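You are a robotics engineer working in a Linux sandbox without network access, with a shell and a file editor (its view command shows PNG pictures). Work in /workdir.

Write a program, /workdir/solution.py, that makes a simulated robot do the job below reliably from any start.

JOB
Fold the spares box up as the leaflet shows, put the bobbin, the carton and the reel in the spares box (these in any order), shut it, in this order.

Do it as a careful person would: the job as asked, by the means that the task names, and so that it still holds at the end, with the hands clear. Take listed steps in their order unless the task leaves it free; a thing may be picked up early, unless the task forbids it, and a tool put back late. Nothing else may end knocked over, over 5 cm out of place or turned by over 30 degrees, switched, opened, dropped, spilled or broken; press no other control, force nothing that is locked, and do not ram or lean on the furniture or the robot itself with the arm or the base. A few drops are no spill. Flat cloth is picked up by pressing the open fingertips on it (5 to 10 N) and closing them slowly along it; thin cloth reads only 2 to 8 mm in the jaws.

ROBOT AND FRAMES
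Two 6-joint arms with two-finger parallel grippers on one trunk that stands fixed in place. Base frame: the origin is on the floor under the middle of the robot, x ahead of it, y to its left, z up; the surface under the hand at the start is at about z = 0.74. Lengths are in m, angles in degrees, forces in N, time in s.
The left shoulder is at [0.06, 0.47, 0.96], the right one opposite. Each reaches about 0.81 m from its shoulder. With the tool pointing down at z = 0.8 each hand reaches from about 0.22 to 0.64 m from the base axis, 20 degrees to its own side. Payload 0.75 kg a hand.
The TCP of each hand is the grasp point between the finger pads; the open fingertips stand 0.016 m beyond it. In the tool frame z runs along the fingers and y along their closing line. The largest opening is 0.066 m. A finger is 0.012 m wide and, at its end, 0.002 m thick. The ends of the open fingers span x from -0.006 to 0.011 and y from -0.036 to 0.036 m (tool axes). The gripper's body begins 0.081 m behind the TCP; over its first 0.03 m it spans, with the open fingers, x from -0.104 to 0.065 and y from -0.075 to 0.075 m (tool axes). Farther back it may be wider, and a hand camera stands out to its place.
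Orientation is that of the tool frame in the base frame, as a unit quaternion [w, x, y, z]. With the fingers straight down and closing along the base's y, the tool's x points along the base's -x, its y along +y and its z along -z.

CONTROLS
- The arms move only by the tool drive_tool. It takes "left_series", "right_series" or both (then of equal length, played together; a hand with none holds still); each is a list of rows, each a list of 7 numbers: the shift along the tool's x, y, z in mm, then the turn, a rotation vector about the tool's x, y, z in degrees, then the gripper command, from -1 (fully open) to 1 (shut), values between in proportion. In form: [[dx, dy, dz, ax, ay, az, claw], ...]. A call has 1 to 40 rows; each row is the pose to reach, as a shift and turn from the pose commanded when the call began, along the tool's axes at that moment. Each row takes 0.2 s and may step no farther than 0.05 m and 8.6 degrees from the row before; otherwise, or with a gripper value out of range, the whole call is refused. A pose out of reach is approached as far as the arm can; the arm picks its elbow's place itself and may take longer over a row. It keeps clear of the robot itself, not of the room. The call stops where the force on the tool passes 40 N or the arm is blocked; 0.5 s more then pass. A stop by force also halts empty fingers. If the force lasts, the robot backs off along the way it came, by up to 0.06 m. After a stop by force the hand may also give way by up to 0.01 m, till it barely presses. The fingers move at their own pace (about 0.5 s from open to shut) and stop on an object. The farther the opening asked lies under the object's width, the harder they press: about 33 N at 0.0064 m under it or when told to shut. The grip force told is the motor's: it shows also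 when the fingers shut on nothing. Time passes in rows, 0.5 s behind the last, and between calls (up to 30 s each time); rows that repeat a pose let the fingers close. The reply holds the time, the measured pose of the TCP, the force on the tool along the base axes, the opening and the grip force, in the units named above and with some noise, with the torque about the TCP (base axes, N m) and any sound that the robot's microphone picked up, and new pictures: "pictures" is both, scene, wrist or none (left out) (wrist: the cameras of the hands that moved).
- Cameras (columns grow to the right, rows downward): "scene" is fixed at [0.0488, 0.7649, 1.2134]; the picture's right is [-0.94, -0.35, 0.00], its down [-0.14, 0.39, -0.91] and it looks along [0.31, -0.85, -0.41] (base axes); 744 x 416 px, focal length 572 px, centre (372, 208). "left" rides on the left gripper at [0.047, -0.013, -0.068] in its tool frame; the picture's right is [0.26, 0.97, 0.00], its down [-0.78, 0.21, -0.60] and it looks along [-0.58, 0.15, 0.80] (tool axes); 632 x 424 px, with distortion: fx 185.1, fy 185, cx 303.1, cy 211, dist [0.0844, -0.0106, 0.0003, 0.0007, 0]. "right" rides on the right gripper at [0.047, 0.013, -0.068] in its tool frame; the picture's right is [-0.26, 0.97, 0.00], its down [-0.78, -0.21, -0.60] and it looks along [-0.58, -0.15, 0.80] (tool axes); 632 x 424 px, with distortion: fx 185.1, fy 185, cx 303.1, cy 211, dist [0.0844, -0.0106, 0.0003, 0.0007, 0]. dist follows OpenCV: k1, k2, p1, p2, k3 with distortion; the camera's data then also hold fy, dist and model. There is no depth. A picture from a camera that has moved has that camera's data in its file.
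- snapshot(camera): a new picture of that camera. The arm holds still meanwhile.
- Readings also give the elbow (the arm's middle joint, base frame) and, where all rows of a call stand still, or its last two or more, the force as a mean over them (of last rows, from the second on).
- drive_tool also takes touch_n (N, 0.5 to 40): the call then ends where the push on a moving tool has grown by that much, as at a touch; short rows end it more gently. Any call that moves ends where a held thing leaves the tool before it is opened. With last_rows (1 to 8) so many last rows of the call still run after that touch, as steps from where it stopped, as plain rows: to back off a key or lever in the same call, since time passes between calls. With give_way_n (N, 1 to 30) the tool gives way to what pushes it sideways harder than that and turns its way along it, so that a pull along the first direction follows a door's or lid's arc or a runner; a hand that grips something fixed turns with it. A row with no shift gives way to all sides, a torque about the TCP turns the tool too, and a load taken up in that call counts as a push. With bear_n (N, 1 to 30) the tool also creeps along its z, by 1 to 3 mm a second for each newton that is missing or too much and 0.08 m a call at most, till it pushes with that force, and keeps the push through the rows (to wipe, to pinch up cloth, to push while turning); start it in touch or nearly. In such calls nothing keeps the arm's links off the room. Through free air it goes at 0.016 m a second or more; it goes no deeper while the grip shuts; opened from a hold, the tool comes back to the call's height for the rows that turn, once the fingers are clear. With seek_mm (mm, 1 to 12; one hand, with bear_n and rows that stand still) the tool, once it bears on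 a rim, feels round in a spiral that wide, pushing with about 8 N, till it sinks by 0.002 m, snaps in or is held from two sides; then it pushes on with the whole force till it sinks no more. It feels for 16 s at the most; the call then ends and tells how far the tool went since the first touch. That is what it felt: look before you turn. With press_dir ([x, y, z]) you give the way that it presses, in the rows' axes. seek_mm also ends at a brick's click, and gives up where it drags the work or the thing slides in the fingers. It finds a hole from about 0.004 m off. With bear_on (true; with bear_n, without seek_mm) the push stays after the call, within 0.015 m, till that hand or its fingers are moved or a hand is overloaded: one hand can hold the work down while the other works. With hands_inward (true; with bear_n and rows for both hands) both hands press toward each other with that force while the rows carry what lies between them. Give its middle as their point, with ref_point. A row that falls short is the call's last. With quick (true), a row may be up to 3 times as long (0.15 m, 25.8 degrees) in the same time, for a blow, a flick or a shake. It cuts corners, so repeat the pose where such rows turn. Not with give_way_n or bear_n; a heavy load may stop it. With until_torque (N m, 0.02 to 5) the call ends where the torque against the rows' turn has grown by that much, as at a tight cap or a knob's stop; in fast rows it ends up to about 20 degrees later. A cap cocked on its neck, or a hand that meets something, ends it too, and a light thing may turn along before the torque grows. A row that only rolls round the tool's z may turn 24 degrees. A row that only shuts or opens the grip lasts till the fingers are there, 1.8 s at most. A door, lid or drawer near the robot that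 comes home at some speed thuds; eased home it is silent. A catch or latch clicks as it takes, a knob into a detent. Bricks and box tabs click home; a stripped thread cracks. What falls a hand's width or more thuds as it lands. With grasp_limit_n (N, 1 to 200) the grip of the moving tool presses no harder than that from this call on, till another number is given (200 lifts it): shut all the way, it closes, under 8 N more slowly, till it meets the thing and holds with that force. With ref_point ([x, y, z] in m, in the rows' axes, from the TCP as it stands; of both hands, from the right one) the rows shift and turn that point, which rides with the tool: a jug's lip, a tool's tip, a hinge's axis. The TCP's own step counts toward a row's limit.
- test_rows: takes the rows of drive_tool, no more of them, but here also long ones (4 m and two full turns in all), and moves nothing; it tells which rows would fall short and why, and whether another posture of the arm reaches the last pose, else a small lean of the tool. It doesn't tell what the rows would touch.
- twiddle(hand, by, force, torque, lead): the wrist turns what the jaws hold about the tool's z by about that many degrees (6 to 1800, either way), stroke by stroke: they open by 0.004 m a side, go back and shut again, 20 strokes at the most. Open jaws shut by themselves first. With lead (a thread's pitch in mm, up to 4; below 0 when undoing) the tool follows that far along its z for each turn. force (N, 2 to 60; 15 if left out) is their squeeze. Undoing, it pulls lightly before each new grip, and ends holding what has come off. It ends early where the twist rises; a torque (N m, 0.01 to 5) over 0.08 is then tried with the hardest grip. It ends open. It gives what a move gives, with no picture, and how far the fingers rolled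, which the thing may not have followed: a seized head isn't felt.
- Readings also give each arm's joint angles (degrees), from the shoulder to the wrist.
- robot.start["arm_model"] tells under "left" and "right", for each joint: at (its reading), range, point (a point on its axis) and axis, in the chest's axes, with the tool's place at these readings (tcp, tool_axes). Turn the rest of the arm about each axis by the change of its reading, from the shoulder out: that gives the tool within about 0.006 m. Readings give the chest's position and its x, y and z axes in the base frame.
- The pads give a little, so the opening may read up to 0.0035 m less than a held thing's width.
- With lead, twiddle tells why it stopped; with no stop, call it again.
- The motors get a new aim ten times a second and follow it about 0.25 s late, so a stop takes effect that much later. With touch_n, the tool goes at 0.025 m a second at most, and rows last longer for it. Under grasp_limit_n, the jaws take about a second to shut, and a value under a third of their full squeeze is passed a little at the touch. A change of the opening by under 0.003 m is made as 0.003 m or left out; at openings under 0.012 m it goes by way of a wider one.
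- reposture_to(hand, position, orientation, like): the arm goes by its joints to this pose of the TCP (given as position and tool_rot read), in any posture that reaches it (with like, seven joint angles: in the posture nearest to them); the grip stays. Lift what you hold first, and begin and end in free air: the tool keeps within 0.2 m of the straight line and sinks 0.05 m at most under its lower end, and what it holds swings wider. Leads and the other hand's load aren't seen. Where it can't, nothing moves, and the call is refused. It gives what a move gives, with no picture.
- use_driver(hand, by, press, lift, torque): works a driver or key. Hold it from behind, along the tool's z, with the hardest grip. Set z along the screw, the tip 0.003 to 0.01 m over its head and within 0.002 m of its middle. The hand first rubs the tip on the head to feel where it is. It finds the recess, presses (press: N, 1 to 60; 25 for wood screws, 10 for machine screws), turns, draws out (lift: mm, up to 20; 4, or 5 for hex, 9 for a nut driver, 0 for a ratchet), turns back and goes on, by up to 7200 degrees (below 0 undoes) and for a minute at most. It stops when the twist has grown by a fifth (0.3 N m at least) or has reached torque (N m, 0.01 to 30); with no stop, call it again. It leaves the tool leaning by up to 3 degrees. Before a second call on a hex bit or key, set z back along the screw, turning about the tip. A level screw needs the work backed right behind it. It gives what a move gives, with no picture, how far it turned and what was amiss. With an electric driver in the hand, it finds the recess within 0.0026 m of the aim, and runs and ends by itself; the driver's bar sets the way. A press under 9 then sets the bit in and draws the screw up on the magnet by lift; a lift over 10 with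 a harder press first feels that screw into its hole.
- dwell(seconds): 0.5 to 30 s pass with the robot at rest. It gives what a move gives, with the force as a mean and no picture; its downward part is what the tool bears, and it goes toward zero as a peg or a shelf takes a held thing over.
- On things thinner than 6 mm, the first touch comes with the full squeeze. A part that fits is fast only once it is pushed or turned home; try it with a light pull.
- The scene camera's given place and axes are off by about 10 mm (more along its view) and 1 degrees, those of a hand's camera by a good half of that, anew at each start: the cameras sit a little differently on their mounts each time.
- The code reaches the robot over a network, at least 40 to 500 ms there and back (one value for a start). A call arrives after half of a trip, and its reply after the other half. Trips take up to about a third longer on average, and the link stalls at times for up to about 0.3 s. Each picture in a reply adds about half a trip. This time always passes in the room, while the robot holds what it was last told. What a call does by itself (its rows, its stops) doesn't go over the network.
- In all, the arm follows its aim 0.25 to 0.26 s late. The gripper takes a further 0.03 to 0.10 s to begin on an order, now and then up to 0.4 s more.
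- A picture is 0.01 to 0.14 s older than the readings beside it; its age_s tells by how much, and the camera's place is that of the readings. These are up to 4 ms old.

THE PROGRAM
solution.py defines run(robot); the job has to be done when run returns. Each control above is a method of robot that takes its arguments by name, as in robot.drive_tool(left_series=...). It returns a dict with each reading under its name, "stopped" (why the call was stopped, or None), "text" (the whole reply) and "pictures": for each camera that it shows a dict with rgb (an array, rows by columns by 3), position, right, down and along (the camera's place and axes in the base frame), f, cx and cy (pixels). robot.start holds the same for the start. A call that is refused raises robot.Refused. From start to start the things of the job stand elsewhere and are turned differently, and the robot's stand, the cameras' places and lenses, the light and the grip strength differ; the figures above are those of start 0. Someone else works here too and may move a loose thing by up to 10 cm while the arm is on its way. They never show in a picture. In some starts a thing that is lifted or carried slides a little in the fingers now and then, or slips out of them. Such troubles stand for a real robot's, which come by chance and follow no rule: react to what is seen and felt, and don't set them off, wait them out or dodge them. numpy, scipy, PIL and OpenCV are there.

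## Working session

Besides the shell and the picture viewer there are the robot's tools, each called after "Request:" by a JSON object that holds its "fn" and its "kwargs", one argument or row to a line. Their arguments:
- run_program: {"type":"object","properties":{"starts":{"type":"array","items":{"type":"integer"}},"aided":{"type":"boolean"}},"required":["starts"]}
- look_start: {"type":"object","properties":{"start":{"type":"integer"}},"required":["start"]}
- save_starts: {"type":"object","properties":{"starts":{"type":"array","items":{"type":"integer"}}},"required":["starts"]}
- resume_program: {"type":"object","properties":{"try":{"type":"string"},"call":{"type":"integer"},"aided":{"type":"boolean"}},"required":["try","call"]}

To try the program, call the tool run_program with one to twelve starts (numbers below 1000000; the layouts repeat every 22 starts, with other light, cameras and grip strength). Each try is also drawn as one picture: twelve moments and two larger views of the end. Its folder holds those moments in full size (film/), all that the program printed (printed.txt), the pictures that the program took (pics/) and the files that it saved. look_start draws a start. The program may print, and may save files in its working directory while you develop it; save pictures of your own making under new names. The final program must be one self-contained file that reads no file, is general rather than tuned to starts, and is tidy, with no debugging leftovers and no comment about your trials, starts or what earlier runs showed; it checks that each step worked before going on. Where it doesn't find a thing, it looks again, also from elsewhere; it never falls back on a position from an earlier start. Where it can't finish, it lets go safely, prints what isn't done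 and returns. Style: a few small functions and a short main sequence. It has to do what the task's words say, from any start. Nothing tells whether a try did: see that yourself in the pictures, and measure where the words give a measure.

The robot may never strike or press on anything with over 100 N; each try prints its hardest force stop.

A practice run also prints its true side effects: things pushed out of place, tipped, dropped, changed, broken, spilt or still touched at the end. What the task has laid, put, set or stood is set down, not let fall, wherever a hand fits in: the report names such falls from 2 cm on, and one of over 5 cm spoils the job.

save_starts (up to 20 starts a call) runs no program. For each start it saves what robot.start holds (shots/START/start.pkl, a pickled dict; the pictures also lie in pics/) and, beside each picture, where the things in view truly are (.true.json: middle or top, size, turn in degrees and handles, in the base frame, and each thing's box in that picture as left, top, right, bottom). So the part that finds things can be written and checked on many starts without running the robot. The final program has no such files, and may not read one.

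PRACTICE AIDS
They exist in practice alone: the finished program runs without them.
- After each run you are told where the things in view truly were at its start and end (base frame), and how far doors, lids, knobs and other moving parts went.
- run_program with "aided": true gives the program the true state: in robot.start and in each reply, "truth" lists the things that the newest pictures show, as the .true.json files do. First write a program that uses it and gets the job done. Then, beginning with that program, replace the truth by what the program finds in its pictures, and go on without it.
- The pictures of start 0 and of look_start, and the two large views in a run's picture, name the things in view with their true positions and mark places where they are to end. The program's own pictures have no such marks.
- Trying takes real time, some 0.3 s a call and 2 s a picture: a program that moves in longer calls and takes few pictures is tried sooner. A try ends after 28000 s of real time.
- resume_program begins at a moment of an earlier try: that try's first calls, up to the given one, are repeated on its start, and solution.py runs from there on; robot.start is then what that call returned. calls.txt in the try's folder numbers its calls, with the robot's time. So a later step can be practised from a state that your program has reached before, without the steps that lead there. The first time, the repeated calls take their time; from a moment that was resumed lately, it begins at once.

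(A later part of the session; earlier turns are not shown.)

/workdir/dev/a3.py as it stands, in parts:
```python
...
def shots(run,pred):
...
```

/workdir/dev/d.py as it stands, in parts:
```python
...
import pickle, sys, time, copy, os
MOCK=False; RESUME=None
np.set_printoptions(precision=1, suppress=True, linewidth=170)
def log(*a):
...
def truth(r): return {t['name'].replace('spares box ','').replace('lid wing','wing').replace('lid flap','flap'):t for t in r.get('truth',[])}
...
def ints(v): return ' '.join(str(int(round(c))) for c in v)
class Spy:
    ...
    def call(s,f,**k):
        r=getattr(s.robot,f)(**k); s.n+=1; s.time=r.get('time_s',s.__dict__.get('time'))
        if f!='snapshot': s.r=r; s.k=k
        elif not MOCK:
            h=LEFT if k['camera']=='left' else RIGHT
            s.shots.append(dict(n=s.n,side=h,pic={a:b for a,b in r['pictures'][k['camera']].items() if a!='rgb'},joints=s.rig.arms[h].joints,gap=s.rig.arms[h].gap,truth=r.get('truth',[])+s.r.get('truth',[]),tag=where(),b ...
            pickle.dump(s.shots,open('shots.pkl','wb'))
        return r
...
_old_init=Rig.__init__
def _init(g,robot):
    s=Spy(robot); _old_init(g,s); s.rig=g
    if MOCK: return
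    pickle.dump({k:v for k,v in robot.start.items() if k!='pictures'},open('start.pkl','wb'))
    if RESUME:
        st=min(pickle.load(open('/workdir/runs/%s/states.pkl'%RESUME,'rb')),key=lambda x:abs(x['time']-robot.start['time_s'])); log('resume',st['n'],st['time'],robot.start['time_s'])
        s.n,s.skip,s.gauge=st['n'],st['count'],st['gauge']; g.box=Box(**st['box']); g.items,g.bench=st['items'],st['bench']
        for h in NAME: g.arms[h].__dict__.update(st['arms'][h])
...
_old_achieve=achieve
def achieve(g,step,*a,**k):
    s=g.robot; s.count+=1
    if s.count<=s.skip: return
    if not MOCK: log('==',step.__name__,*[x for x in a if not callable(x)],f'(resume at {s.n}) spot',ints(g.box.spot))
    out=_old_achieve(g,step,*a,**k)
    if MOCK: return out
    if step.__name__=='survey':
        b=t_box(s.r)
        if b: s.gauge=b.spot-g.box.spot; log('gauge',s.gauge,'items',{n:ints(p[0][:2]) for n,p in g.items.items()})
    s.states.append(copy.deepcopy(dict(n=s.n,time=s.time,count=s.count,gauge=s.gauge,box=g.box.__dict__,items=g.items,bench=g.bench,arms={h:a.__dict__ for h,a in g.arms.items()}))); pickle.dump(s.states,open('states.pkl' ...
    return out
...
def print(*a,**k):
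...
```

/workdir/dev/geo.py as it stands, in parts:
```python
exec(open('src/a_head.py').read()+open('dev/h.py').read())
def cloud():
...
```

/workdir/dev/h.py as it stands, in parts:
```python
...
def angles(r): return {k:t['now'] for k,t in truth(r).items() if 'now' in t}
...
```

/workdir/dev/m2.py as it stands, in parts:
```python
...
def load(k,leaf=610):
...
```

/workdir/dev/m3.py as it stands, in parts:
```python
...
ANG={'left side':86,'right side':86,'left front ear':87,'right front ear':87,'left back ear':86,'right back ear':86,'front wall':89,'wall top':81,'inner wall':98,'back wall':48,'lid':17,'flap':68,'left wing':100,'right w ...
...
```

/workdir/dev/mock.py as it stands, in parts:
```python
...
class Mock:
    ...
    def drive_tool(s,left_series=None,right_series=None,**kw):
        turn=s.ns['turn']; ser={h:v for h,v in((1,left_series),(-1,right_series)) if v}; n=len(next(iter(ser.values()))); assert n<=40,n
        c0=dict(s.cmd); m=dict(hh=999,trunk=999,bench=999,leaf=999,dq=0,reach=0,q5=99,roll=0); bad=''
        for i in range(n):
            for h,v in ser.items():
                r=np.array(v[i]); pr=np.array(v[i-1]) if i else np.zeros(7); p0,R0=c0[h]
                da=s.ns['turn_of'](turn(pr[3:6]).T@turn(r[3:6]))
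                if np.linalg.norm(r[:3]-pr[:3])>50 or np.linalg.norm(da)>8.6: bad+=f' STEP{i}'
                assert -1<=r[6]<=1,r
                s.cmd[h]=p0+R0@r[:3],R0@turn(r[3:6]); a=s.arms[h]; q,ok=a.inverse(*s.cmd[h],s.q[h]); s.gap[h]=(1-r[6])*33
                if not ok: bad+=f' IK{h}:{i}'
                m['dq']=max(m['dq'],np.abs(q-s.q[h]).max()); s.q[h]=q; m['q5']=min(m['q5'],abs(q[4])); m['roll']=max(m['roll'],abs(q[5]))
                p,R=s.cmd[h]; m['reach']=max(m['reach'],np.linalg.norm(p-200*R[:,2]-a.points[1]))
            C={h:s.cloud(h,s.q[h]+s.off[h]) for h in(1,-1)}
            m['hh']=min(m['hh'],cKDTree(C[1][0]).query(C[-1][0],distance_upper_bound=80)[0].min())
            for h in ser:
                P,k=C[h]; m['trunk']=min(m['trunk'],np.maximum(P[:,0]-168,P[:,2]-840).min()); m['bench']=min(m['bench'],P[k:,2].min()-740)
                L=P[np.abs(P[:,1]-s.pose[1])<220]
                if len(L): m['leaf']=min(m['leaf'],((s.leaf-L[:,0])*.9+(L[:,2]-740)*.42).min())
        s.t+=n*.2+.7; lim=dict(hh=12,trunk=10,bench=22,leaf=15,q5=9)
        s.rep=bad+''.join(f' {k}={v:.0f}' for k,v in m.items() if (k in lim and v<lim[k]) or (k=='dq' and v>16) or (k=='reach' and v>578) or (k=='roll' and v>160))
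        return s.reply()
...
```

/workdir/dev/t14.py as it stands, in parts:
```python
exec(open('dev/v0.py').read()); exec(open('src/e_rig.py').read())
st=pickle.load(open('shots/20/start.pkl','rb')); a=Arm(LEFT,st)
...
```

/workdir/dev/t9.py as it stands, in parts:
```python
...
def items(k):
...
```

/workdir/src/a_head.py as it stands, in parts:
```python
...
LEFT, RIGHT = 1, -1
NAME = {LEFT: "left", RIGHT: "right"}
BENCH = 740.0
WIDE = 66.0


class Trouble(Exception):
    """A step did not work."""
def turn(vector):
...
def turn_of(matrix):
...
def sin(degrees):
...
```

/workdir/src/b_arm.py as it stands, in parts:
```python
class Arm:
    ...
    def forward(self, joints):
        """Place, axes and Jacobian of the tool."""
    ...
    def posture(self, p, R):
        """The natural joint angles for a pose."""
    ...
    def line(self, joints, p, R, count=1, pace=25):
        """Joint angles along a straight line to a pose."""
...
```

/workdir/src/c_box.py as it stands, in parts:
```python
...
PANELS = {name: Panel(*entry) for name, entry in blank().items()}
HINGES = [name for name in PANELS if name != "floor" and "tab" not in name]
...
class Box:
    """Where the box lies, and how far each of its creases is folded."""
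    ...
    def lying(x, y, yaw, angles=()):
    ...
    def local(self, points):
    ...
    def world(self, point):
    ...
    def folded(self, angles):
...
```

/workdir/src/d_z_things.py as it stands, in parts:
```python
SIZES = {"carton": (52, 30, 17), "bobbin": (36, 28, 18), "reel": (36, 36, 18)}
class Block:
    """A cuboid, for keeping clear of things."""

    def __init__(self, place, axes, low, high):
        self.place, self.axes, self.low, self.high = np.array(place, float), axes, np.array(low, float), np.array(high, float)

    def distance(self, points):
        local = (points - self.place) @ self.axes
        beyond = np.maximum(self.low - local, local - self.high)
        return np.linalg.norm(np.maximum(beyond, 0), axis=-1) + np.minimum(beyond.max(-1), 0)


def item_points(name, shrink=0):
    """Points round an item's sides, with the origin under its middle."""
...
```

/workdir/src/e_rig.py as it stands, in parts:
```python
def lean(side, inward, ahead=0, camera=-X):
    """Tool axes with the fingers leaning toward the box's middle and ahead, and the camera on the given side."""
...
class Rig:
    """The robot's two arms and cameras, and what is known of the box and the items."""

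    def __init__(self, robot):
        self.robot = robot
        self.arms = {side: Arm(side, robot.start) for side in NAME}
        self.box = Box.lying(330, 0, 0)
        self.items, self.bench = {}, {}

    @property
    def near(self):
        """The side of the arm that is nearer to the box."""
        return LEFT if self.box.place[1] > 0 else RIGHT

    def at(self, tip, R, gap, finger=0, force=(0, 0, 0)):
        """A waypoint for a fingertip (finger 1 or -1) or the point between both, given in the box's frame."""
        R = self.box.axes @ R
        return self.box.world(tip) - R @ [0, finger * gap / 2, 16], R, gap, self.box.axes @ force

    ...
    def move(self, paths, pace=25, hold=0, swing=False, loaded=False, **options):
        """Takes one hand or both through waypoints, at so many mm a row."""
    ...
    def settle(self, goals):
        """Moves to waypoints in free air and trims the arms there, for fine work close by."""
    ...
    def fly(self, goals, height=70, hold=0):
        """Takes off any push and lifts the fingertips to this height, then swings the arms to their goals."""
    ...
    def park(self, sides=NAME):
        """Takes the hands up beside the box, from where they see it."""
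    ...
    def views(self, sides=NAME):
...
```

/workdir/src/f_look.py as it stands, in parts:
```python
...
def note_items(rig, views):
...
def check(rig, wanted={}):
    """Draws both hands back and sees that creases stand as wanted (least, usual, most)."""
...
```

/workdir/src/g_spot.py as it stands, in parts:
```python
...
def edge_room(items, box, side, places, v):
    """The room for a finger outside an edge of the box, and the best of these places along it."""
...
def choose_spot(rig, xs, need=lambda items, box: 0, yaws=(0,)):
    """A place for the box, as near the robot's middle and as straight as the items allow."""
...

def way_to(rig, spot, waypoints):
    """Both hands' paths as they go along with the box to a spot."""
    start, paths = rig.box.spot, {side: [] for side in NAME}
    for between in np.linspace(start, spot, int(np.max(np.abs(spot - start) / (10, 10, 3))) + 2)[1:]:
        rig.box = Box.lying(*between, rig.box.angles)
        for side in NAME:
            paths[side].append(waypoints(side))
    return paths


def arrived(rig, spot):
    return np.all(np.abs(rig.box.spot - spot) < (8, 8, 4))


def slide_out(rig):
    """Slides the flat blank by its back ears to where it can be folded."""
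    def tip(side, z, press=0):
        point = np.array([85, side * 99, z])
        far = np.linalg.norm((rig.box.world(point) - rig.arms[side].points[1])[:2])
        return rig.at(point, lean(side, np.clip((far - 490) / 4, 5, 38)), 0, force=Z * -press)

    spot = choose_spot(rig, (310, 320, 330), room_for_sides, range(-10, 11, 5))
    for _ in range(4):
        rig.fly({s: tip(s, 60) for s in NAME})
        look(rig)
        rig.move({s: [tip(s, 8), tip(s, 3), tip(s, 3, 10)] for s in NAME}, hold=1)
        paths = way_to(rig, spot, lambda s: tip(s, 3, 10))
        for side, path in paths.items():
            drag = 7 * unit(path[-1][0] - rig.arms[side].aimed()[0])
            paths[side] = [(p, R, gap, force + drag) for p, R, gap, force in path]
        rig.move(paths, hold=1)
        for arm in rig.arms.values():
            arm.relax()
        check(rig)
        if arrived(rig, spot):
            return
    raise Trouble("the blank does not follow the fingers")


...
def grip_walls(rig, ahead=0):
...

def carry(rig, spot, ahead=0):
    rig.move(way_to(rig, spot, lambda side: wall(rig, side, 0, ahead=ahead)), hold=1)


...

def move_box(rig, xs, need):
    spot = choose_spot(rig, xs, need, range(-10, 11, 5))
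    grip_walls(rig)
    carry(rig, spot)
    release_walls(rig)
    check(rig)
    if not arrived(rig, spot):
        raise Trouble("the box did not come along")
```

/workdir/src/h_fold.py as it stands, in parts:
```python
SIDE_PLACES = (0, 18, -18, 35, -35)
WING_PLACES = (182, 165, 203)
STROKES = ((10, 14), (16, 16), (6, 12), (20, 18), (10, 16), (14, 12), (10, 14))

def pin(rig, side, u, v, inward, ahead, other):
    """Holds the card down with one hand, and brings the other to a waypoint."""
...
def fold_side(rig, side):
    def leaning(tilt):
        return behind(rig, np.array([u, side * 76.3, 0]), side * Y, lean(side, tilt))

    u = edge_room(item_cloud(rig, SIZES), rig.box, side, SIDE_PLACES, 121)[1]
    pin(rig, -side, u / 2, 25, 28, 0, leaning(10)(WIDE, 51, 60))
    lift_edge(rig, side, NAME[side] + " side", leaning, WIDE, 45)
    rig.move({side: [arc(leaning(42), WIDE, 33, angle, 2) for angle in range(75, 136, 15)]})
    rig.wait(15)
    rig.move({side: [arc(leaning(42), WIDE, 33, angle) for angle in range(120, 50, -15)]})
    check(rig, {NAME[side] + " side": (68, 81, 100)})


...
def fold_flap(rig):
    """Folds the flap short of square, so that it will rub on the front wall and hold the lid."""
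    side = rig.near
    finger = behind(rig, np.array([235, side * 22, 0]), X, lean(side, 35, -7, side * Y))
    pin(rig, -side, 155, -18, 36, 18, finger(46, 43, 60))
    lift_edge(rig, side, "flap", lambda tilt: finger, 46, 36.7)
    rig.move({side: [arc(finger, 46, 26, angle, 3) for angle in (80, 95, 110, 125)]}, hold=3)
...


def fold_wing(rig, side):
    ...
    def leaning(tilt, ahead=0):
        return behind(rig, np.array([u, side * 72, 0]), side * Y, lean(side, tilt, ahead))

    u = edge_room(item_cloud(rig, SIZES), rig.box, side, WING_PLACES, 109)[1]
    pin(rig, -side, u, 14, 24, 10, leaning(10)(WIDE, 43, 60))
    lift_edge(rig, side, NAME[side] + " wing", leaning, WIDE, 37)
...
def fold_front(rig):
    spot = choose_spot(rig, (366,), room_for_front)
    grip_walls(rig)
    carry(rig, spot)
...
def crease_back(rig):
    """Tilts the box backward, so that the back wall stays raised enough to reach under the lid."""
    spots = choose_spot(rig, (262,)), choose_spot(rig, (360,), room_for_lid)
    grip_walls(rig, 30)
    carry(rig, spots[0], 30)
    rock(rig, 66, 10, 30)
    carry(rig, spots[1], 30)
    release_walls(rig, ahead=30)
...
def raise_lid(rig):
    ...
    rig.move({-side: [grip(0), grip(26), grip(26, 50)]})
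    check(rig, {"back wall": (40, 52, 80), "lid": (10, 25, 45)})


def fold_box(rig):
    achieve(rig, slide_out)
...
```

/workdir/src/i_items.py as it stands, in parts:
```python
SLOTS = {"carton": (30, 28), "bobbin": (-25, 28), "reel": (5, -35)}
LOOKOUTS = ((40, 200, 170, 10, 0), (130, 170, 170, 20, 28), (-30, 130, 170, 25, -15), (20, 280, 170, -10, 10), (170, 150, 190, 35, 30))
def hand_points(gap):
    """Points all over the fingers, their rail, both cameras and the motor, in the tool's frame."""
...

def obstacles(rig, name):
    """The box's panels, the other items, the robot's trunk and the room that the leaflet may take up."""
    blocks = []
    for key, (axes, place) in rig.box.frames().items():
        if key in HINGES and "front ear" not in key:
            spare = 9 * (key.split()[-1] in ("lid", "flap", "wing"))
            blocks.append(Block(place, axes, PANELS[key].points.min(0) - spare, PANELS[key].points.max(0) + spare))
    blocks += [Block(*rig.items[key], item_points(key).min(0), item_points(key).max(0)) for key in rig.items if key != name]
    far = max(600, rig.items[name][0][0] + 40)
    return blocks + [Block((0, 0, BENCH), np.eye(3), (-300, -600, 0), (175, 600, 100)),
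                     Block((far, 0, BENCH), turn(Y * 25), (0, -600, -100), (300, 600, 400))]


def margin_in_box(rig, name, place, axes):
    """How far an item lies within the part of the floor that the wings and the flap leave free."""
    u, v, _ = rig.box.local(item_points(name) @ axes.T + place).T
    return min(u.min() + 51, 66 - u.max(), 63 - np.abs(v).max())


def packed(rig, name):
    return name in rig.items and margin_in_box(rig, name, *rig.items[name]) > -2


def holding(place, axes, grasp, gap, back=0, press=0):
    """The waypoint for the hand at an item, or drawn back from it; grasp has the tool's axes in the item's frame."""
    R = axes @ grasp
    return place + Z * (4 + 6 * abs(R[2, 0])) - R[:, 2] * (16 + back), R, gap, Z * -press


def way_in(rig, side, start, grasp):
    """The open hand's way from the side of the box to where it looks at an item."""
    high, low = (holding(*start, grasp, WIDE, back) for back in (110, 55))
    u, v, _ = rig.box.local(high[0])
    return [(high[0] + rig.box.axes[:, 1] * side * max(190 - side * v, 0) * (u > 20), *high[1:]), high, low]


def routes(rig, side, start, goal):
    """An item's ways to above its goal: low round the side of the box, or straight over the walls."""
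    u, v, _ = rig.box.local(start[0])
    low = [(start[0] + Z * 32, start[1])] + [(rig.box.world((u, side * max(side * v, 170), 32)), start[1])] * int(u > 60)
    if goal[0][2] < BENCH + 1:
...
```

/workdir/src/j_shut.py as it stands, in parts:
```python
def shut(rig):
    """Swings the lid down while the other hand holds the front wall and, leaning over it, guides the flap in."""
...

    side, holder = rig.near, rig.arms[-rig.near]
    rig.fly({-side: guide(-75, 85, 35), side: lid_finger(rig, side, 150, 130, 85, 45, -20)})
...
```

```bash
cd /workdir; cp -r src src_old1; python3 - <<'P'
def sub(f,a,b):
    s=open(f).read(); assert s.count(a)==1,(f,a,s.count(a)); open(f,'w').write(s.replace(a,b))
G='src/g_spot.py'; H='src/h_fold.py'; E='src/e_rig.py'; I='src/i_items.py'; J='src/j_shut.py'
s=open(G).read(); s=s[s.index("def way_to("):]; open(G,'w').write(s)
sub('src/a_head.py',"WIDE = 66.0\n","WIDE = 66.0\nLANE = 25.0\n")
sub(G,'''def way_to(rig, spot, waypoints):
    """Both hands' paths as they go along with the box to a spot."""
    start, paths = rig.box.spot, {side: [] for side in NAME}
''','''def way_to(rig, x, waypoints):
    """Both hands' paths as they go along with the box until it lies straight in its lane, this far ahead."""
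    start, spot, paths = rig.box.spot, np.array([x, LANE, 0]), {side: [] for side in NAME}
''')
sub(G,'''def arrived(rig, spot):
    return np.all(np.abs(rig.box.spot - spot) < (8, 8, 4))''','''def arrived(rig, x):
    return np.all(np.abs(rig.box.spot - (x, LANE, 0)) < (8, 8, 4))''')
sub(G,"    spot = choose_spot(rig, (310, 320, 330), room_for_sides, range(-10, 11, 5))\n","")
sub(G,"paths = way_to(rig, spot, lambda s: tip(s, 3, 10))","paths = way_to(rig, 315, lambda s: tip(s, 3, 10))")
sub(G,"        if arrived(rig, spot):","        if arrived(rig, 315):")
sub(G,'''def carry(rig, spot, ahead=0):
    rig.move(way_to(rig, spot,''','''def carry(rig, x, ahead=0):
    rig.move(way_to(rig, x,''')
sub(G,'''def move_box(rig, xs, need):
    spot = choose_spot(rig, xs, need, range(-10, 11, 5))
    grip_walls(rig)
    carry(rig, spot)''','''def move_box(rig, x):
    grip_walls(rig)
    carry(rig, x)''')
sub(G,"if not arrived(rig, spot):","if not arrived(rig, x):")
sub(H,"SIDE_PLACES = (0, 18, -18, 35, -35)\nWING_PLACES = (182, 165, 203)\n","")
sub(H,"np.array([u, side * 76.3, 0])","np.array([0, side * 76.3, 0])")
sub(H,"    u = edge_room(item_cloud(rig, SIZES), rig.box, side, SIDE_PLACES, 121)[1]\n","")
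sub(H,"pin(rig, -side, u / 2, 25,","pin(rig, -side, 0, 25,")
sub(H,"np.array([u, side * 72, 0])","np.array([182, side * 72, 0])")
sub(H,"    u = edge_room(item_cloud(rig, SIZES), rig.box, side, WING_PLACES, 109)[1]\n","")
sub(H,"pin(rig, -side, u, 14,","pin(rig, -side, 182, 14,")
sub(H,"    spot = choose_spot(rig, (366,), room_for_front)\n","")
sub(H,"carry(rig, spot)","carry(rig, 366)")
sub(H,"    spots = choose_spot(rig, (262,)), choose_spot(rig, (360,), room_for_lid)\n","")
sub(H,"spots[0]","262"); sub(H,"spots[1]","360")
s=open(H).read().replace("rig.near","LEFT"); s=s[:s.index("def fold_box(")].rstrip()+"\n"; open(H,'w').write(s)
s=open(J).read().replace("rig.near, rig.arms[-rig.near]","LEFT, rig.arms[RIGHT]"); open(J,'w').write(s)
s=open(E).read(); i=s.index("    @property\n    def near"); j=s.index("    def at("); open(E,'w').write(s[:i]+s[j:])
s=open(I).read()
i=s.index("def obstacles(")
s=s[:i]+'''def obstacles(rig, name):
    """The box's panels, the other items, the robot's trunk and the room that the leaflet may take up."""
    frames, far = rig.box.frames(), max(600, rig.items[name][0][0] + 40)
    blocks = [Block.around(PANELS[key].points, *frames[key][::-1], 9 * (key.endswith(("lid", "flap", "wing")) and "lid" in rig.box.raised))
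              for key in HINGES]
    blocks += [Block.around(item_points(key), *rig.items[key]) for key in rig.items if key != name]
    return blocks + [Block.around([(-300, -600, 0), (175, 600, 100)], Z * BENCH, np.eye(3)),
                     Block.around([(0, -600, -100), (300, 600, 400)], (far, 0, BENCH), turn(Y * 25))]


def item_cloud(name, place, axes):
    return item_points(name) @ axes.T + place


def margin_in_box(rig, cloud):
    """How far an item lies within the part of the floor that the wings and the flap leave free."""
    u, v, _ = rig.box.local(cloud).T
    return min(u.min() + 51, 66 - u.max(), 63 - np.abs(v).max())


def places_in_box(rig, name, side):
    """Poses for an item in the box, each with its merit and the room that it needs."""
    for u, v, yaw in itertools.product(range(-30, 41, 10), range(-40, 41, 10), range(0, 360, 30)):
        pose = rig.box.world((u, v, 3)), rig.box.axes @ turn(Z * yaw)
        if margin_in_box(rig, item_cloud(name, *pose)) > 4:
            yield -0.2 * np.hypot(*np.subtract((u, v), SLOTS[name])), 4, pose


def places_aside(rig, name, side):
    """Poses for an item on the bench beside the box's lane, each with its merit and the room that it needs."""
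    for x, out, yaw in itertools.product(range(280, 501, 44), (215, 250, 285), range(0, 360, 45)):
        yield -0.02 * abs(x - 380) - 0.02 * out, 50, (np.array([x, LANE + side * out, BENCH]), turn(Z * yaw))


def holding(place, axes, grasp, gap, back=0, press=0):
    """The waypoint for the hand at an item, or drawn back from it; grasp has the tool's axes in the item's frame."""
    R = axes @ grasp
    return place + Z * (4 + 6 * abs(R[2, 0])) - R[:, 2] * (16 + back), R, gap, Z * -press


def way_in(rig, side, start, grasp):
    """The open hand's way from the side of the box to where it looks at an item."""
    high, low = (holding(*start, grasp, WIDE, back) for back in (110, 55))
    u, v, _ = rig.box.local(high[0])
    return [(high[0] + rig.box.axes[:, 1] * side * max(170 - side * v, 0) * (u > 20), *high[1:]), high, low]


def routes(rig, side, start, goal):
    """An item's ways to above its goal: low over the bench as far as can be, or at the height of the walls."""
    def over(pose, z):
        return np.r_[pose[0][:2], BENCH + z], pose[1]

    beside = rig.box.world((0, side * 135, 0)), goal[1]
    return ([over(start, 32), over(goal, 32)], [over(start, 32), over(beside, 32), over(beside, 61), over(goal, 61)],
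            [over(start, 61), over(goal, 61)])


class Transfer:
    """A grasp on an item, a goal and a route, all within one arm's reach and clear of everything else."""

    def __init__(self, rig, name, side, places):
        self.rig, self.name, self.side, self.arm = rig, name, side, rig.arms[side]
        self.blocks, self.start = obstacles(rig, name), rig.items[name]
        self.hands = {width: hand_points(min(width + 12, WIDE)) for width in (*SIZES[name][:2], WIDE)}
        spots = [(merit + 0.5 * min(room - need, 6), pose) for merit, need, pose in places(rig, name, side)
                 if (room := self.room(item_cloud(name, *pose))) > need]
        plans = [(merit + more, grasp, width, goal) for merit, grasp, width in best(self.grasps(), 10)
                 for more, goal in self.goals(best(spots, 150), grasp, width)]
        for _, self.grasp, width, self.goal in best(plans, 200):
            for self.way, route in enumerate(routes(rig, side, self.start, self.goal)):
                if self.passable(route, width):
                    return
        raise Trouble(f"there is no clear way for the {name}")

    def room(self, cloud):
        return min(block.distance(cloud).min() for block in self.blocks)

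    def clearance(self, points, poses):
        """How near points of the hand come to an obstacle at some poses; nothing where a pose is too far."""
        if any(np.linalg.norm(p - 200 * R[:, 2] - self.arm.points[1]) > 572 for p, R, *_ in poses):
            return 0
        return self.room(np.vstack([points @ R.T + p for p, R, *_ in poses]))

    def grasps(self):
        """Grasps across the item or along it. One a little askew turns the item to the jaws as they shut."""
        for yaw, skew, tilt in itertools.product((0, 90, 180, 270), (0, -25, 25), range(-36, 37, 12)):
            grasp, width = turn(Z * (yaw + skew)) @ lean(self.side, 0, tilt), SIZES[self.name][yaw % 180 == 0]
            cost = 0.06 * abs(tilt) + 0.3 * max(width - 30, 0) + abs(skew) * (self.name != "reel") * width / 110
            room = self.clearance(self.hands[WIDE], [holding(*self.start, grasp, WIDE, back) for back in (0, 40, 80, 110)])
            if room > 0.5:
                with contextlib.suppress(Trouble):
                    joints = self.arm.posture(*holding(*self.start, grasp, WIDE, 55)[:2])
                    yield min(room, 14) - cost - 0.01 * abs(joints[5]), grasp, width

    def goals(self, spots, grasp, width):
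        for merit, (place, axes) in spots:
            swing = abs(turn_of(self.start[1].T @ axes)[2])
            room = swing < 150 and self.clearance(self.hands[width], [holding(place + Z * z, axes, grasp, 0) for z in (0, 45, 95)])
            if room > 1.5:
                yield merit + 1.5 * min(room, 10) - 0.015 * swing, (place, axes)

    def passable(self, route, width):
        path = way_in(self.rig, self.side, self.start, self.grasp) + [holding(*pose, self.grasp, 0) for pose in (self.start, *route, self.goal)]
        try:
            legs = [[self.arm.posture(*path[0][:2])]]
            for p, R, *_ in path[1:]:
                legs.append(self.arm.line(legs[-1][-1], p, R))
        except Trouble:
            return False
        joints = np.vstack(legs)
        if np.abs(np.diff(joints, axis=0)).max() > 16 or np.abs(joints[:, 4]).min() < 12 or np.abs(joints).max() > 155:
            return False
        p, R, *_ = holding(np.zeros(3), np.eye(3), self.grasp, 0)
        loaded = np.vstack([self.hands[width], (item_points(self.name) - p) @ R])
        return all(self.clearance(points, [self.arm.forward(each) for each in np.vstack(part)]) > least
                   for points, part, least in ((self.hands[WIDE], legs[:4], 0.5), (loaded, legs[4:], 1.5)))


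def best(options, count):
    return sorted(options, key=lambda option: -option[0])[:count]


def locate(rig, name):
    """Looks round the bench until the item is seen. Gives points of it."""
    for u, v, z, inward, ahead in LOOKOUTS:
        if name not in rig.items:
            rig.fly({s: rig.at((u, s * v, z), lean(s, inward, ahead), WIDE) for s in NAME}, height=140, hold=1)
            note_items(rig, rig.views())
    if name not in rig.items:
        raise Trouble(f"the {name} is not to be seen")
    return item_cloud(name, *rig.items[name])


def approach(rig, name, places):
    """Brings an open hand over an item, and plans anew until the item is seen to lie where it was taken to be."""
    for _ in range(3):
        side = LEFT if locate(rig, name)[:, 1].mean() > LANE else RIGHT
        plan = Transfer(rig, name, side, places)
        place, axes = rig.items.pop(name)
        path = way_in(rig, side, (place, axes), plan.grasp)
        rig.fly({side: path[0], -side: rig.at((0, -side * 220, 130), lean(-side, 25, -10), WIDE)}, height=110)
        rig.move({side: path[1:]}, hold=1)
        seen = find_item(rig.views([side]), name)
        if seen:
            twist = (turn_of(axes.T @ seen[1])[2] + 90) % 180 - 90
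            rig.items[name] = seen[0], axes @ turn(Z * twist)
            if np.linalg.norm(seen[0] - place) < 12 and abs(twist) < 15:
                return plan
        rig.move({side: path[1::-1]})
    raise Trouble(f"the {name} is seen at a new place each time")


def transfer(rig, name, places):
    """Picks an item up and sets it down at one of these places."""
    plan = approach(rig, name, places)
    side, arm, grasp, start, (place, axes) = plan.side, plan.arm, plan.grasp, rig.items.pop(name), plan.goal
    rig.settle({side: holding(*start, grasp, WIDE, 28)})
    rig.move({side: [holding(*start, grasp, gap) for gap in (WIDE, 0)]}, pace=12, hold=1)
    route = [holding(*pose, grasp, 0) for pose in routes(rig, side, start, plan.goal)[plan.way]]
    for part in (route[:1], route[1:], [holding(place + Z * 10, axes, grasp, 0)], [holding(place - Z, axes, grasp, 0, press=3)]):
        if not 14 < arm.width < 58:
            raise Trouble(f"the {name} is not in the fingers")
        rig.move({side: part}, pace=18, loaded=True)
    arm.gap, gap = max(arm.width - 4, 0), min(arm.width + 12, WIDE)
    rig.move({side: [holding(place, axes, grasp, gap)]}, hold=1)
    rig.move({side: [holding(place + Z * z, axes, grasp, gap) for z in (25, 95)]}, pace=18)
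    check(rig)


def set_aside(rig, name):
    """Takes an item out of the lane in which the box is worked on, or in from the end of the arms' reach."""
    def awkward():
        x, y, _ = locate(rig, name).T
        return np.abs(y - LANE).min() < 160 or x.max() > 570

    if awkward():
        transfer(rig, name, places_aside)
    if awkward():
        raise Trouble(f"the {name} is still in the way")


def pack(rig, name):
    """Puts an item into the box, unless it is seen to lie well in there."""
    def packed():
        return margin_in_box(rig, locate(rig, name)) > -2

    if not packed():
        set_aside(rig, name)
        transfer(rig, name, places_in_box)
    if not packed():
        raise Trouble(f"the {name} does not lie well in the box")
'''
s=s.replace('''9 * (key.endswith(("lid", "flap", "wing")) and "lid" in rig.box.raised))''','''spare * key.endswith(("lid", "flap", "wing")))''').replace('''    frames, far = rig.box.frames(), max(600, rig.items[name][0][0] + 40)
''','''    frames, far = rig.box.frames(), max(600, rig.items[name][0][0] + 40)
    spare = 9 * (rig.box.angles.get("back wall", 0) > 15)
''').replace("Block.around(","Block(")
open(I,'w').write(s)
sub('src/d_z_things.py','''    """A cuboid, for keeping clear of things."""

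    def __init__(self, place, axes, low, high):
        self.place, self.axes, self.low, self.high = np.array(place, float), axes, np.array(low, float), np.array(high, float)
''','''    """The cuboid round some points of a thing's own frame, for keeping clear of it."""

    def __init__(self, points, place, axes, spare=0):
        self.place, self.axes, self.low, self.high = place, axes, np.min(points, 0) - spare, np.max(points, 0) + spare
''')
open('src/k_main.py','w').write('''FOLDS = ((slide_out,), (fold_side, LEFT), (fold_side, RIGHT), (fold_ears, LEFT), (fold_ears, RIGHT), (move_box, 265),
         (fold_flap,), (fold_wing, LEFT), (fold_wing, RIGHT), (fold_front,), (crease_back,), (raise_lid,))


def fold_box(rig):
    achieve(rig, survey)
    for step in FOLDS:
        for name in SIZES:
            achieve(rig, set_aside, name)
        achieve(rig, *step)


def fill_box(rig):
    """Packs each item, then sees once more that each lies in the box."""
    for name in (*SIZES, *SIZES):
        achieve(rig, pack, name, tries=6)


def run(robot):
    rig = Rig(robot)
    to_do = ["folding the box", "putting the items in", "shutting the box"]
    try:
        fold_box(rig)
        to_do.pop(0)
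        fill_box(rig)
        to_do.pop(0)
        achieve(rig, shut)
        print("The box is folded, filled and shut.")
    except Trouble as why:
        with contextlib.suppress(Trouble):
            rig.park()
        print(f"Not done: {', '.join(to_do)} ({why})")
''')
# dev: quiet no-op steps; mock for the whole job
D='dev/d.py'
sub(D,"""    if not MOCK: log('==',step.__name__,*[x for x in a if not callable(x)],f'(resume at {s.n}) spot',ints(g.box.spot))
    out=_old_achieve(g,step,*a,**k)
    if MOCK: return out
""","""    n0=s.n; s.head=f"== {step.__name__} {' '.join(map(str,a))} (resume at {s.n}) spot {ints(g.box.spot)}"
    out=_old_achieve(g,step,*a,**k)
    if MOCK or s.n==n0: return out
""")
sub(D,"""        r=getattr(s.robot,f)(**k); s.n+=1;""","""        if s.__dict__.get('head') and not MOCK: log(s.head); s.head=None
        r=getattr(s.robot,f)(**k); s.n+=1;""")
open(D,'a').write('''_old_find=find_item
def find_item(views,name):
    out=_old_find(views,name); s=_SPY[0]; t=None
    for sh in s.shots[-len(views):]: t=truth({'truth':sh['truth'][::-1]}).get(name) or t
    if t:
        if not out: log(f'  item {name} not found in {len(views)} views')
        else:
            e=out[0][:2]+s.gauge[:2]-np.array(t['centre'][:2])*1000; ey=(turn_of(out[1])[2]+s.gauge[2]-t['yaw']+90)%180-90 if name!='reel' else 0
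            if len(views)==1 or np.abs(e).max()>7 or abs(ey)>20: log(f'  item {name} n{len(views)} err[{ints(e)} {ey:.0f}]')
    elif out and len(views)==1: log(f'  item {name} at {ints(out[0][:2])}')
    return out
_old_T=Transfer.__init__
def _T(p,rig,name,side,places):
    t=time.time(); _old_T(p,rig,name,side,places)
    if not MOCK: log(f"  plan {name} {ints(p.start[0][:2])} tilt{np.degrees(np.arcsin(p.grasp[2,0])):.0f} gy{np.degrees(np.arctan2(p.grasp[0,1],p.grasp[1,1])):.0f} way{p.way} -> {ints(p.goal[0][:2])} {turn_of(p.goal[1])[2]:.0f} {time.time()-t:.0f}s")
Transfer.__init__=_T
''')
sub(D,"s=Spy(robot); _old_init(g,s); s.rig=g","s=Spy(robot); _old_init(g,s); s.rig=g; _SPY[:]=[s]")
sub(D,"MOCK=False; RESUME=None","MOCK=False; RESUME=None; _SPY=[]")
P
cat > dev/m4.py <<'P'
import sys,time; sys.path.insert(0,'/workdir/dev')
from m2 import *
def go(k):
    ns,m,T=load(k); Box=ns['Box']; turn=ns['turn']; ints=ns['ints']; m.leaf=max(610,*(T[n]['centre'][0]*1000+50 for n in ns['SIZES']))
    m.items={n:(np.r_[np.array(T[n]['centre'][:2])*1000,740],turn([0,0,T[n]['yaw']*(n!='reel')])) for n in ns['SIZES']}
    ns['Rig'].views=lambda g,sides=0:[]; ns['search']=lambda *a:Box.lying(*m.pose); ns['calibrate']=lambda *a:(Box.lying(*m.pose),True)
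    def track(g,v,e): g.box=g.box.folded({k:(a if a!=12 else 20 if k in g.box.angles else 0) for k,a in e.items()})
    ns['track']=track; ns['find_item']=lambda v,n:m.items[n]
    st={}; oread=ns['Arm'].read; out=[]
    def read(a,r):
        oread(a,r); w=ns['where']()
        if a.width<.1:
            a.width=8 if 'raise_lid' in w else 2 if 'grip_walls' in w else st['w'] if 'transfer' in w else 0
            if 'transfer' in w: m.items[st['n']]=(st['p'].goal[0]*[1,1,0]+[0,0,740],st['p'].goal[1])
    ns['Arm'].read=read; TR=ns['Transfer']
    def Transfer(rig,name,side,places):
        t=time.time(); p=TR(rig,name,side,places); st.update(p=p,n=name,w=ns['SIZES'][name][int(abs(p.grasp[1,1])>.7)]-1)
        g=p.goal[0] if p.goal[0][2]<741 else rig.box.local(p.goal[0])
        out.append(f"{name[:3]} w{st['w']+1} t{np.degrees(np.arcsin(p.grasp[2,0])):.0f}{'S'*int(abs(p.grasp[0,1]*p.grasp[1,1])>.1)} r{p.way}>({ints(g[:2])})"); return p
    ns['Transfer']=Transfer
    if len(sys.argv)>2: exec(sys.argv[2])
    ns['run'](m); print(k,ints(m.pose),round(m.t),' | '.join(out),flush=True)
for k in eval(sys.argv[1]): go(k)
P
./b dev/d.py; (timeout 570 python3 dev/m4.py "range(0,11)" > v/m0.txt 2>&1 & timeout 570 python3 dev/m4.py "range(11,22)" > v/m1.txt 2>&1; wait); cat v/m0.txt v/m1.txt | grep -v "filled and shut" | cut -c1-220 | head -70
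```

```text
88 fly<pin [1, -1]  hh=12
147 raise_front<fold_front [1]  trunk=9
148 raise_front<fold_front [1]  trunk=6
152 roll_front<fold_front [1]  trunk=9
175 raise_lid [1, -1]  leaf=14
176 raise_lid [1]  leaf=12
0 295 66 -30 564 car w30 t0 r0>(368 275) | car w30 t12 r1>(20 20) | bob w36 t0 r1>(-30 30) | ree w36 t0S r1>(-20 -30)
100 fly<pin [1, -1]  hh=12
159 raise_front<fold_front [1]  trunk=9
160 raise_front<fold_front [1]  trunk=6
164 roll_front<fold_front [1]  trunk=9
188 raise_lid [1]  leaf=12
1 328 -18 -19 580 car w30 t-12 r0>(412 240) | bob w28 t0 r0>(280 240) | car w30 t12 r1>(20 20) | bob w36 t0 r1>(-30 30) | ree w36 t0S r2>(0 -30)
100 fly<pin [1, -1]  hh=12
159 raise_front<fold_front [1]  trunk=9
160 raise_front<fold_front [1]  trunk=6
164 roll_front<fold_front [1]  trunk=9
187 raise_lid [1, -1]  leaf=14
188 raise_lid [1]  leaf=12
2 360 13 1 580 car w30 t0 r0>(412 240) | bob w28 t0 r0>(280 240) | car w30 t12 r1>(20 20) | bob w36 t0 r1>(-30 30) | ree w36 t0 r1>(-20 -30)
100 fly<pin [1, -1]  hh=12
159 raise_front<fold_front [1]  trunk=9
160 raise_front<fold_front [1]  trunk=6
164 roll_front<fold_front [1]  trunk=9
3 345 43 -18 582 car w52 t-12 r0>(368 275) | bob w36 t0 r0>(456 240) | car w30 t12 r1>(20 20) | bob w36 t0 r1>(-30 30) | ree w36 t0S r1>(-20 -30)
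100 fly<pin [1, -1]  hh=12
159 raise_front<fold_front [1]  trunk=9
160 raise_front<fold_front [1]  trunk=6
164 roll_front<fold_front [1]  trunk=9
4 265 -68 -4 584 car w30 t0 r0>(368 240) | bob w28 t-12 r0>(500 240) | car w30 t12 r1>(20 20) | bob w28 t0 r1>(-20 -30) | ree w36 t12S r1>(30 -30)
88 fly<pin [1, -1]  hh=12
147 raise_front<fold_front [1]  trunk=9
148 raise_front<fold_front [1]  trunk=6
152 roll_front<fold_front [1]  trunk=9
175 raise_lid [1, -1]  leaf=14
176 raise_lid [1]  leaf=12
Went wrong: pack reel: there is no clear way for the reel
Went wrong: pack reel: there is no clear way for the reel
Went wrong: pack reel: there is no clear way for the reel
Went wrong: pack reel: there is no clear way for the reel
Went wrong: pack reel: there is no clear way for the reel
Went wrong: pack reel: there is no clear way for the reel
Not done: putting the items in, shutting the box (pack reel: there is no clear way for the reel)
5 301 76 -20 493 ree w36 t0S r0>(368 -190) | car w30 t0 r1>(0 20) | bob w28 t-12 r1>(-10 -20)
77 fly<pin [1, -1]  hh=12
136 raise_front<fold_front [1]  trunk=9
137 raise_front<fold_front [1]  trunk=6
141 roll_front<fold_front [1]  trunk=9
165 raise_lid [1]  leaf=12
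6 280 -4 11 540 car w30 t-24 r1>(20 20) | bob w36 t0 r1>(-30 30) | ree w36 t0S r1>(-20 -30)
88 fly<pin [1, -1]  hh=12
147 raise_front<fold_front [1]  trunk=9
148 raise_front<fold_front [1]  trunk=6
152 roll_front<fold_front [1]  trunk=9
7 332 46 -31 561 car w30 t36 r0>(500 240) | car w30 t0 r1>(0 20) | bob w28 t-12 r1>(-10 -20) | ree w36 t12S r1>(30 -30)
100 fly<pin [1, -1]  hh=12
159 raise_front<fold_front [1]  trunk=9
160 raise_front<fold_front [1]  trunk=6
164 roll_front<fold_front [1]  trunk=9
188 raise_lid [1]  leaf=12
Went wrong: pack reel: there is no clear way for the reel
Went wrong: pack reel: there is no clear way for the reel
Went wrong: pack reel: there is no clear way for the reel
Went wrong: pack reel: there is no clear way for the reel
Went wrong: pack reel: there is no clear way for the reel
Went wrong: pack reel: there is no clear way for the reel
Not done: putting the items in, shutting the box (pack reel: there is no clear way for the reel)
8 314 -32 12 516 car w30 t0 r0>(412 240) | bob w28 t0 r0>(280 240) | car w30 t0 r1>(0 20) | bob w28 t0 r1>(-20 -30)
100 fly<pin [1, -1]  hh=12
159 raise_front<fold_front [1]  trunk=9
```

```bash
cd /workdir; python3 - <<'P'
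def sub(f,a,b):
    s=open(f).read(); assert s.count(a)==1,(f,a,s.count(a)); open(f,'w').write(s.replace(a,b))
I='src/i_items.py'
sub(I,'SLOTS = {"carton": (30, 28), "bobbin": (-25, 28), "reel": (5, -35)}','SLOTS = {"carton": (27, 26), "bobbin": (-27, 26), "reel": (0, -35)}')
sub(I,"range(-30, 41, 10), range(-40, 41, 10), range(0, 360, 30)","range(-27, 40, 9), (-44, -35, -26, -13, 0, 13, 20, 26, 32, 40), range(0, 360, 30)")
sub(I,"yield -0.2 * np.hypot(*np.subtract((u, v), SLOTS[name])), 4, pose",'yield -0.6 * np.hypot(*np.subtract((u, v), SLOTS[name])) - 6 * abs(sin(yaw)) * (name == "carton"), 4, pose')
sub(I,"best(self.grasps(), 10)","best(self.grasps(), 16)")
sub(I,"best(spots, 150)","best(spots, 100)")
s=open('dev/mock.py').read().replace("lim=dict(hh=12,trunk=10,bench=22,leaf=15,q5=9)","lim=dict(hh=11,trunk=5,bench=22,leaf=11,q5=9)"); open('dev/mock.py','w').write(s)
P
./b dev/d.py; (timeout 570 python3 dev/m4.py "range(0,11)" > v/m0.txt 2>&1 & timeout 570 python3 dev/m4.py "range(11,22)" > v/m1.txt 2>&1; wait); cat v/m0.txt v/m1.txt | grep -v "filled and shut" | uniq | cut -c1-220 | head -50
```

```text
0 295 66 -30 563 car w30 t0 r0>(368 275) | car w30 t24 r1>(27 26) | bob w28 t0 r1>(-27 26) | ree w36 t12 r1>(0 -35)
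1 328 -18 -19 582 car w30 t-12 r0>(412 240) | bob w28 t0 r0>(280 240) | car w30 t24 r1>(27 26) | bob w28 t0 r1>(-27 26) | ree w36 t12 r1>(0 -35)
2 360 13 1 580 car w30 t0 r0>(412 240) | bob w28 t0 r0>(280 240) | car w30 t24 r1>(27 26) | bob w28 t0 r1>(-27 26) | ree w36 t12S r1>(0 -35)
3 345 43 -18 584 car w52 t-12 r0>(368 275) | bob w36 t0 r0>(456 240) | car w30 t24 r1>(27 26) | bob w28 t0 r1>(-27 26) | ree w36 t12S r1>(0 -35)
4 265 -68 -4 584 car w30 t0 r0>(368 240) | bob w28 t-12 r0>(500 240) | car w30 t12 r1>(27 20) | bob w28 t0 r1>(-27 26) | ree w36 t12 r1>(0 -35)
Went wrong: pack reel: there is no clear way for the reel
Not done: putting the items in, shutting the box (pack reel: there is no clear way for the reel)
5 301 76 -20 493 ree w36 t0S r0>(368 -190) | car w30 t0 r1>(9 13) | bob w28 t-12 r1>(-9 -26)
6 280 -4 11 533 car w30 t-24 r1>(18 20) | bob w36 t0 r1>(-27 26) | ree w36 t-24S r1>(0 -35)
Went wrong: pack reel: there is no clear way for the reel
Not done: putting the items in, shutting the box (pack reel: there is no clear way for the reel)
7 332 46 -31 495 car w30 t36 r0>(500 240) | car w30 t0 r1>(9 13) | bob w28 t-12 r1>(-9 -26)
Went wrong: pack reel: there is no clear way for the reel
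Not done: putting the items in, shutting the box (pack reel: there is no clear way for the reel)
8 314 -32 12 510 car w30 t0 r0>(412 240) | bob w28 t0 r0>(280 240) | car w30 t0 r1>(9 13) | bob w28 t-12 r1>(-9 -26)
9 320 -61 -15 587 car w30 t-36 r0>(368 240) | bob w28 t0 r0>(500 240) | car w30 t24 r1>(27 26) | bob w28 t0 r1>(-27 26) | ree w36 t12S r1>(0 -35)
10 263 95 24 556 ree w36 t0S r0>(368 -190) | car w30 t-24 r1>(18 20) | bob w36 t0 r1>(-27 26) | ree w36 t12S r1>(0 -35)
11 362 -86 -16 587 car w30 t0 r0>(368 240) | bob w28 t-36 r0>(456 240) | car w30 t24 r1>(27 26) | bob w28 t0 r1>(-27 26) | ree w36 t12 r1>(0 -35)
12 367 123 6 563 ree w36 t0S r0>(368 -190) | car w30 t24 r1>(27 26) | bob w28 t0 r1>(-27 26) | ree w36 t12S r1>(0 -35)
13 355 -84 -6 585 car w30 t-12 r0>(368 240) | bob w28 t0 r0>(500 240) | car w30 t24 r1>(27 26) | bob w28 t0 r1>(-27 26) | ree w36 t12 r1>(0 -35)
14 351 -92 17 590 car w30 t0 r0>(368 240) | bob w28 t-36S r1>(500 240) | car w30 t24 r1>(27 26) | bob w28 t0 r1>(-27 26) | ree w36 t12S r1>(0 -35)
15 371 -88 25 588 car w30 t-36 r0>(368 240) | bob w36 t-24 r0>(500 240) | car w30 t24 r1>(27 26) | bob w28 t0 r1>(-27 26) | ree w36 t12 r1>(0 -35)
16 339 -63 4 585 car w30 t0 r0>(368 240) | bob w28 t36 r0>(456 240) | car w30 t24 r1>(27 26) | bob w28 t0 r1>(-27 26) | ree w36 t12 r1>(0 -35)
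17 317 -60 -5 586 car w30 t-24 r0>(368 240) | bob w28 t0 r0>(456 240) | car w30 t24 r1>(27 26) | bob w28 t0 r1>(-27 26) | ree w36 t12 r1>(0 -35)
18 280 2 7 579 bob w28 t0 r0>(456 240) | ree w36 t0 r0>(368 -190) | car w30 t12 r1>(27 20) | bob w36 t0 r1>(-27 26) | ree w36 t12S r1>(0 -35)
18 fly<slide_out [1, -1]  reach=580
19 slide_out [1, -1]  reach=580
19 382 25 21 562 bob w36 t-12 r0>(368 310) | car w30 t24 r1>(27 26) | bob w28 t0 r1>(-27 26) | ree w36 t12S r1>(0 -35)
20 359 26 -11 584 car w30 t-12 r0>(368 240) | bob w28 t0 r0>(500 240) | car w30 t24 r1>(27 26) | bob w28 t0 r1>(-27 26) | ree w36 t0S r1>(0 -26)
21 381 55 -12 586 bob w28 t-12 r0>(368 275) | ree w36 t0S r0>(368 -190) | car w30 t24 r1>(27 26) | bob w28 t0 r1>(-27 26) | ree w36 t12S r1>(0 -35)
```

```bash
cd /workdir; cat > dev/m5.py <<'P'
import sys; sys.path.insert(0,'/workdir/dev')
from m3 import *
k=int(sys.argv[1]); ns,m,T=load(k); globals().update({a:b for a,b in ns.items() if a not in('load','__name__')})
rig=Rig(m); rig.box=Box.lying(360,25,0,ANG); rig.items={n:(np.r_[np.array(T[n]['centre'][:2])*1000,740],turn([0,0,T[n]['yaw']*(n!='reel')])) for n in SIZES}
p=Transfer(rig,'carton',1,places_in_box)
for merit,g,w in best(p.grasps(),16):
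    out=f"{merit:.1f} w{w} t{np.degrees(np.arcsin(g[2,0])):.0f} gy{np.degrees(np.arctan2(g[0,1],g[1,1])):.0f}"
    for yaw in (0,180):
        goal=rig.box.world((27,26,3)),turn(Z*yaw); p.grasp=g; p.goal=goal
        cl=[[b.distance(p.hands[w]@R.T+q).min() for b in p.blocks] for q,R,*_ in [holding(goal[0]+Z*z,goal[1],g,0) for z in (0,45,95)]]
        out+=f" | sw{turn_of(p.start[1].T@goal[1])[2]:.0f} c{np.min(cl,1).round()} {[HINGES[i] if i<14 else i for i in np.argmin(cl,1)]} {[int(p.passable(r,w)) for r in routes(rig,1,p.start,goal)]}"
    print(out)
P
python3 dev/m5.py 5 | head -10 | cut -c1-220
```

```text
13.7 w30 t0 gy0 | sw52 c[-10.  -7.  28.] ['lid', 'flap', 'flap'] [0, 0, 0] | sw-128 c[ 5.  6. 23.] ['left wing', 'left wing', 'flap'] [0, 1, 0]
13.1 w30 t12 gy0 | sw52 c[-9. -9. 10.] ['lid', 'flap', 'flap'] [0, 0, 0] | sw-128 c[ 9. 24. 44.] ['left wing', 'left wing', 'left wing'] [0, 0, 0]
12.9 w30 t-12 gy0 | sw52 c[ 7.  9. 44.] ['left wing', 'flap', 'left wing'] [0, 1, 0] | sw-128 c[-10.   5.   2.] ['left wing', 'left wing', 'flap'] [0, 0, 0]
12.5 w30 t0 gy-180 | sw52 c[ 5.  6. 23.] ['left wing', 'left wing', 'flap'] [0, 0, 0] | sw-128 c[-10.  -7.  28.] ['lid', 'flap', 'flap'] [0, 0, 0]
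12.0 w30 t-24 gy0 | sw52 c[10. 25. 45.] ['left side', 'left wing', 'left wing'] [0, 0, 0] | sw-128 c[-10. -10. -10.] ['left wing', 'left wing', 'flap'] [0, 0, 0]
11.8 w30 t12 gy-180 | sw52 c[ 9. 24. 44.] ['left wing', 'left wing', 'left wing'] [0, 0, 0] | sw-128 c[-9. -9. 10.] ['lid', 'flap', 'flap'] [0, 0, 0]
11.7 w30 t-12 gy-180 | sw52 c[-10.   5.   2.] ['left wing', 'left wing', 'flap'] [0, 0, 0] | sw-128 c[ 7.  9. 44.] ['left wing', 'flap', 'left wing'] [0, 0, 0]
11.3 w30 t24 gy-180 | sw52 c[10. 25. 45.] ['left side', 'left wing', 'left wing'] [0, 0, 0] | sw-128 c[-9. -9. -1.] ['left wing', 'flap', 'flap'] [0, 0, 0]
11.1 w30 t36 gy-180 | sw52 c[ 5. 26. 47.] ['left side', 'left wing', 'left wing'] [0, 0, 0] | sw-128 c[-10. -10.  -8.] ['left wing', 'flap', 'flap'] [0, 0, 0]
10.8 w30 t-36 gy0 | sw52 c[ 1. 26. 47.] ['wall top', 'left wing', 'left wing'] [0, 0, 0] | sw-128 c[-10. -10.  -7.] ['left wing', 'left wing', 'flap'] [0, 0, 0]
```

```bash
cd /workdir; python3 - <<'P'
def sub(f,a,b):
    s=open(f).read(); assert s.count(a)==1,(f,a,s.count(a)); open(f,'w').write(s.replace(a,b))
I='src/i_items.py'
sub(I,'''    beside = rig.box.world((0, side * 135, 0)), goal[1]
    return ([over(start, 32), over(goal, 32)], [over(start, 32), over(beside, 32), over(beside, 61), over(goal, 61)],
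            [over(start, 61), over(goal, 61)])
''','''    wide, close = ((rig.box.world((0, side * v, 0)), goal[1]) for v in (200, 135))
    return ([over(start, 32), over(goal, 32)], [over(start, 32), over(wide, 32), over(close, 32), over(close, 61), over(goal, 61)],
            [over(start, 61), over(goal, 61)])
''')
sub('src/h_fold.py','{"back wall": (40, 52, 80), "lid": (10, 25, 45)}','{"back wall": (40, 48, 80), "lid": (8, 17, 45)}')
P
./b dev/d.py; (timeout 570 python3 dev/m4.py "[5,6,7,4,20]" > v/m0.txt 2>&1 & timeout 570 python3 dev/m4.py "[8,10,18,0,12]" > v/m1.txt 2>&1; wait); cat v/m0.txt v/m1.txt | grep -v "filled and shut" | uniq | cut -c1-220 | head -50
```

```text
221 shut [1]  leaf=11
5 301 76 -20 561 ree w36 t0S r0>(368 -190) | car w30 t12 r1>(27 26) | bob w28 t0 r1>(-27 26) | ree w36 t0S r1>(0 -35)
210 shut [1]  leaf=11
6 280 -4 11 537 car w30 t-24 r1>(27 26) | bob w28 t0 r1>(-27 26) | ree w36 t0S r1>(0 -35)
7 332 46 -31 560 car w30 t36 r0>(500 240) | car w30 t-12 r1>(27 26) | bob w28 t0 r1>(-27 26) | ree w36 t0S r1>(0 -35)
233 shut [1]  leaf=11
4 265 -68 -4 585 car w30 t0 r0>(368 240) | bob w28 t-12 r0>(500 240) | car w30 t12 r1>(27 26) | bob w28 t0 r1>(-27 26) | ree w36 t0S r1>(0 -35)
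233 shut [1]  leaf=11
20 359 26 -11 583 car w30 t-12 r0>(368 240) | bob w28 t0 r0>(500 240) | car w30 t24 r1>(27 26) | bob w28 t0 r1>(-27 26) | ree w36 t0S r1>(0 -35)
233 shut [1]  leaf=11
8 314 -32 12 581 car w30 t0 r0>(412 240) | bob w28 t0 r0>(280 240) | car w30 t12 r1>(27 26) | bob w28 t0 r1>(-27 26) | ree w36 t0S r1>(0 -35)
221 shut [1]  leaf=11
10 263 95 24 556 ree w36 t0S r0>(368 -190) | car w30 t-24 r1>(27 26) | bob w28 t0 r1>(-27 26) | ree w36 t0S r1>(0 -35)
233 shut [1]  leaf=11
18 280 2 7 580 bob w28 t0 r0>(456 240) | ree w36 t0 r0>(368 -190) | car w30 t12 r1>(27 26) | bob w28 t0 r1>(-27 26) | ree w36 t0S r1>(0 -35)
221 shut [1]  leaf=11
0 295 66 -30 564 car w30 t0 r0>(368 275) | car w30 t24 r1>(27 26) | bob w28 t0 r1>(-27 26) | ree w36 t0S r1>(0 -35)
221 shut [1]  leaf=11
12 367 123 6 562 ree w36 t0S r0>(368 -190) | car w30 t12 r1>(27 26) | bob w28 t0 r1>(-27 26) | ree w36 t0S r1>(0 -35)
```

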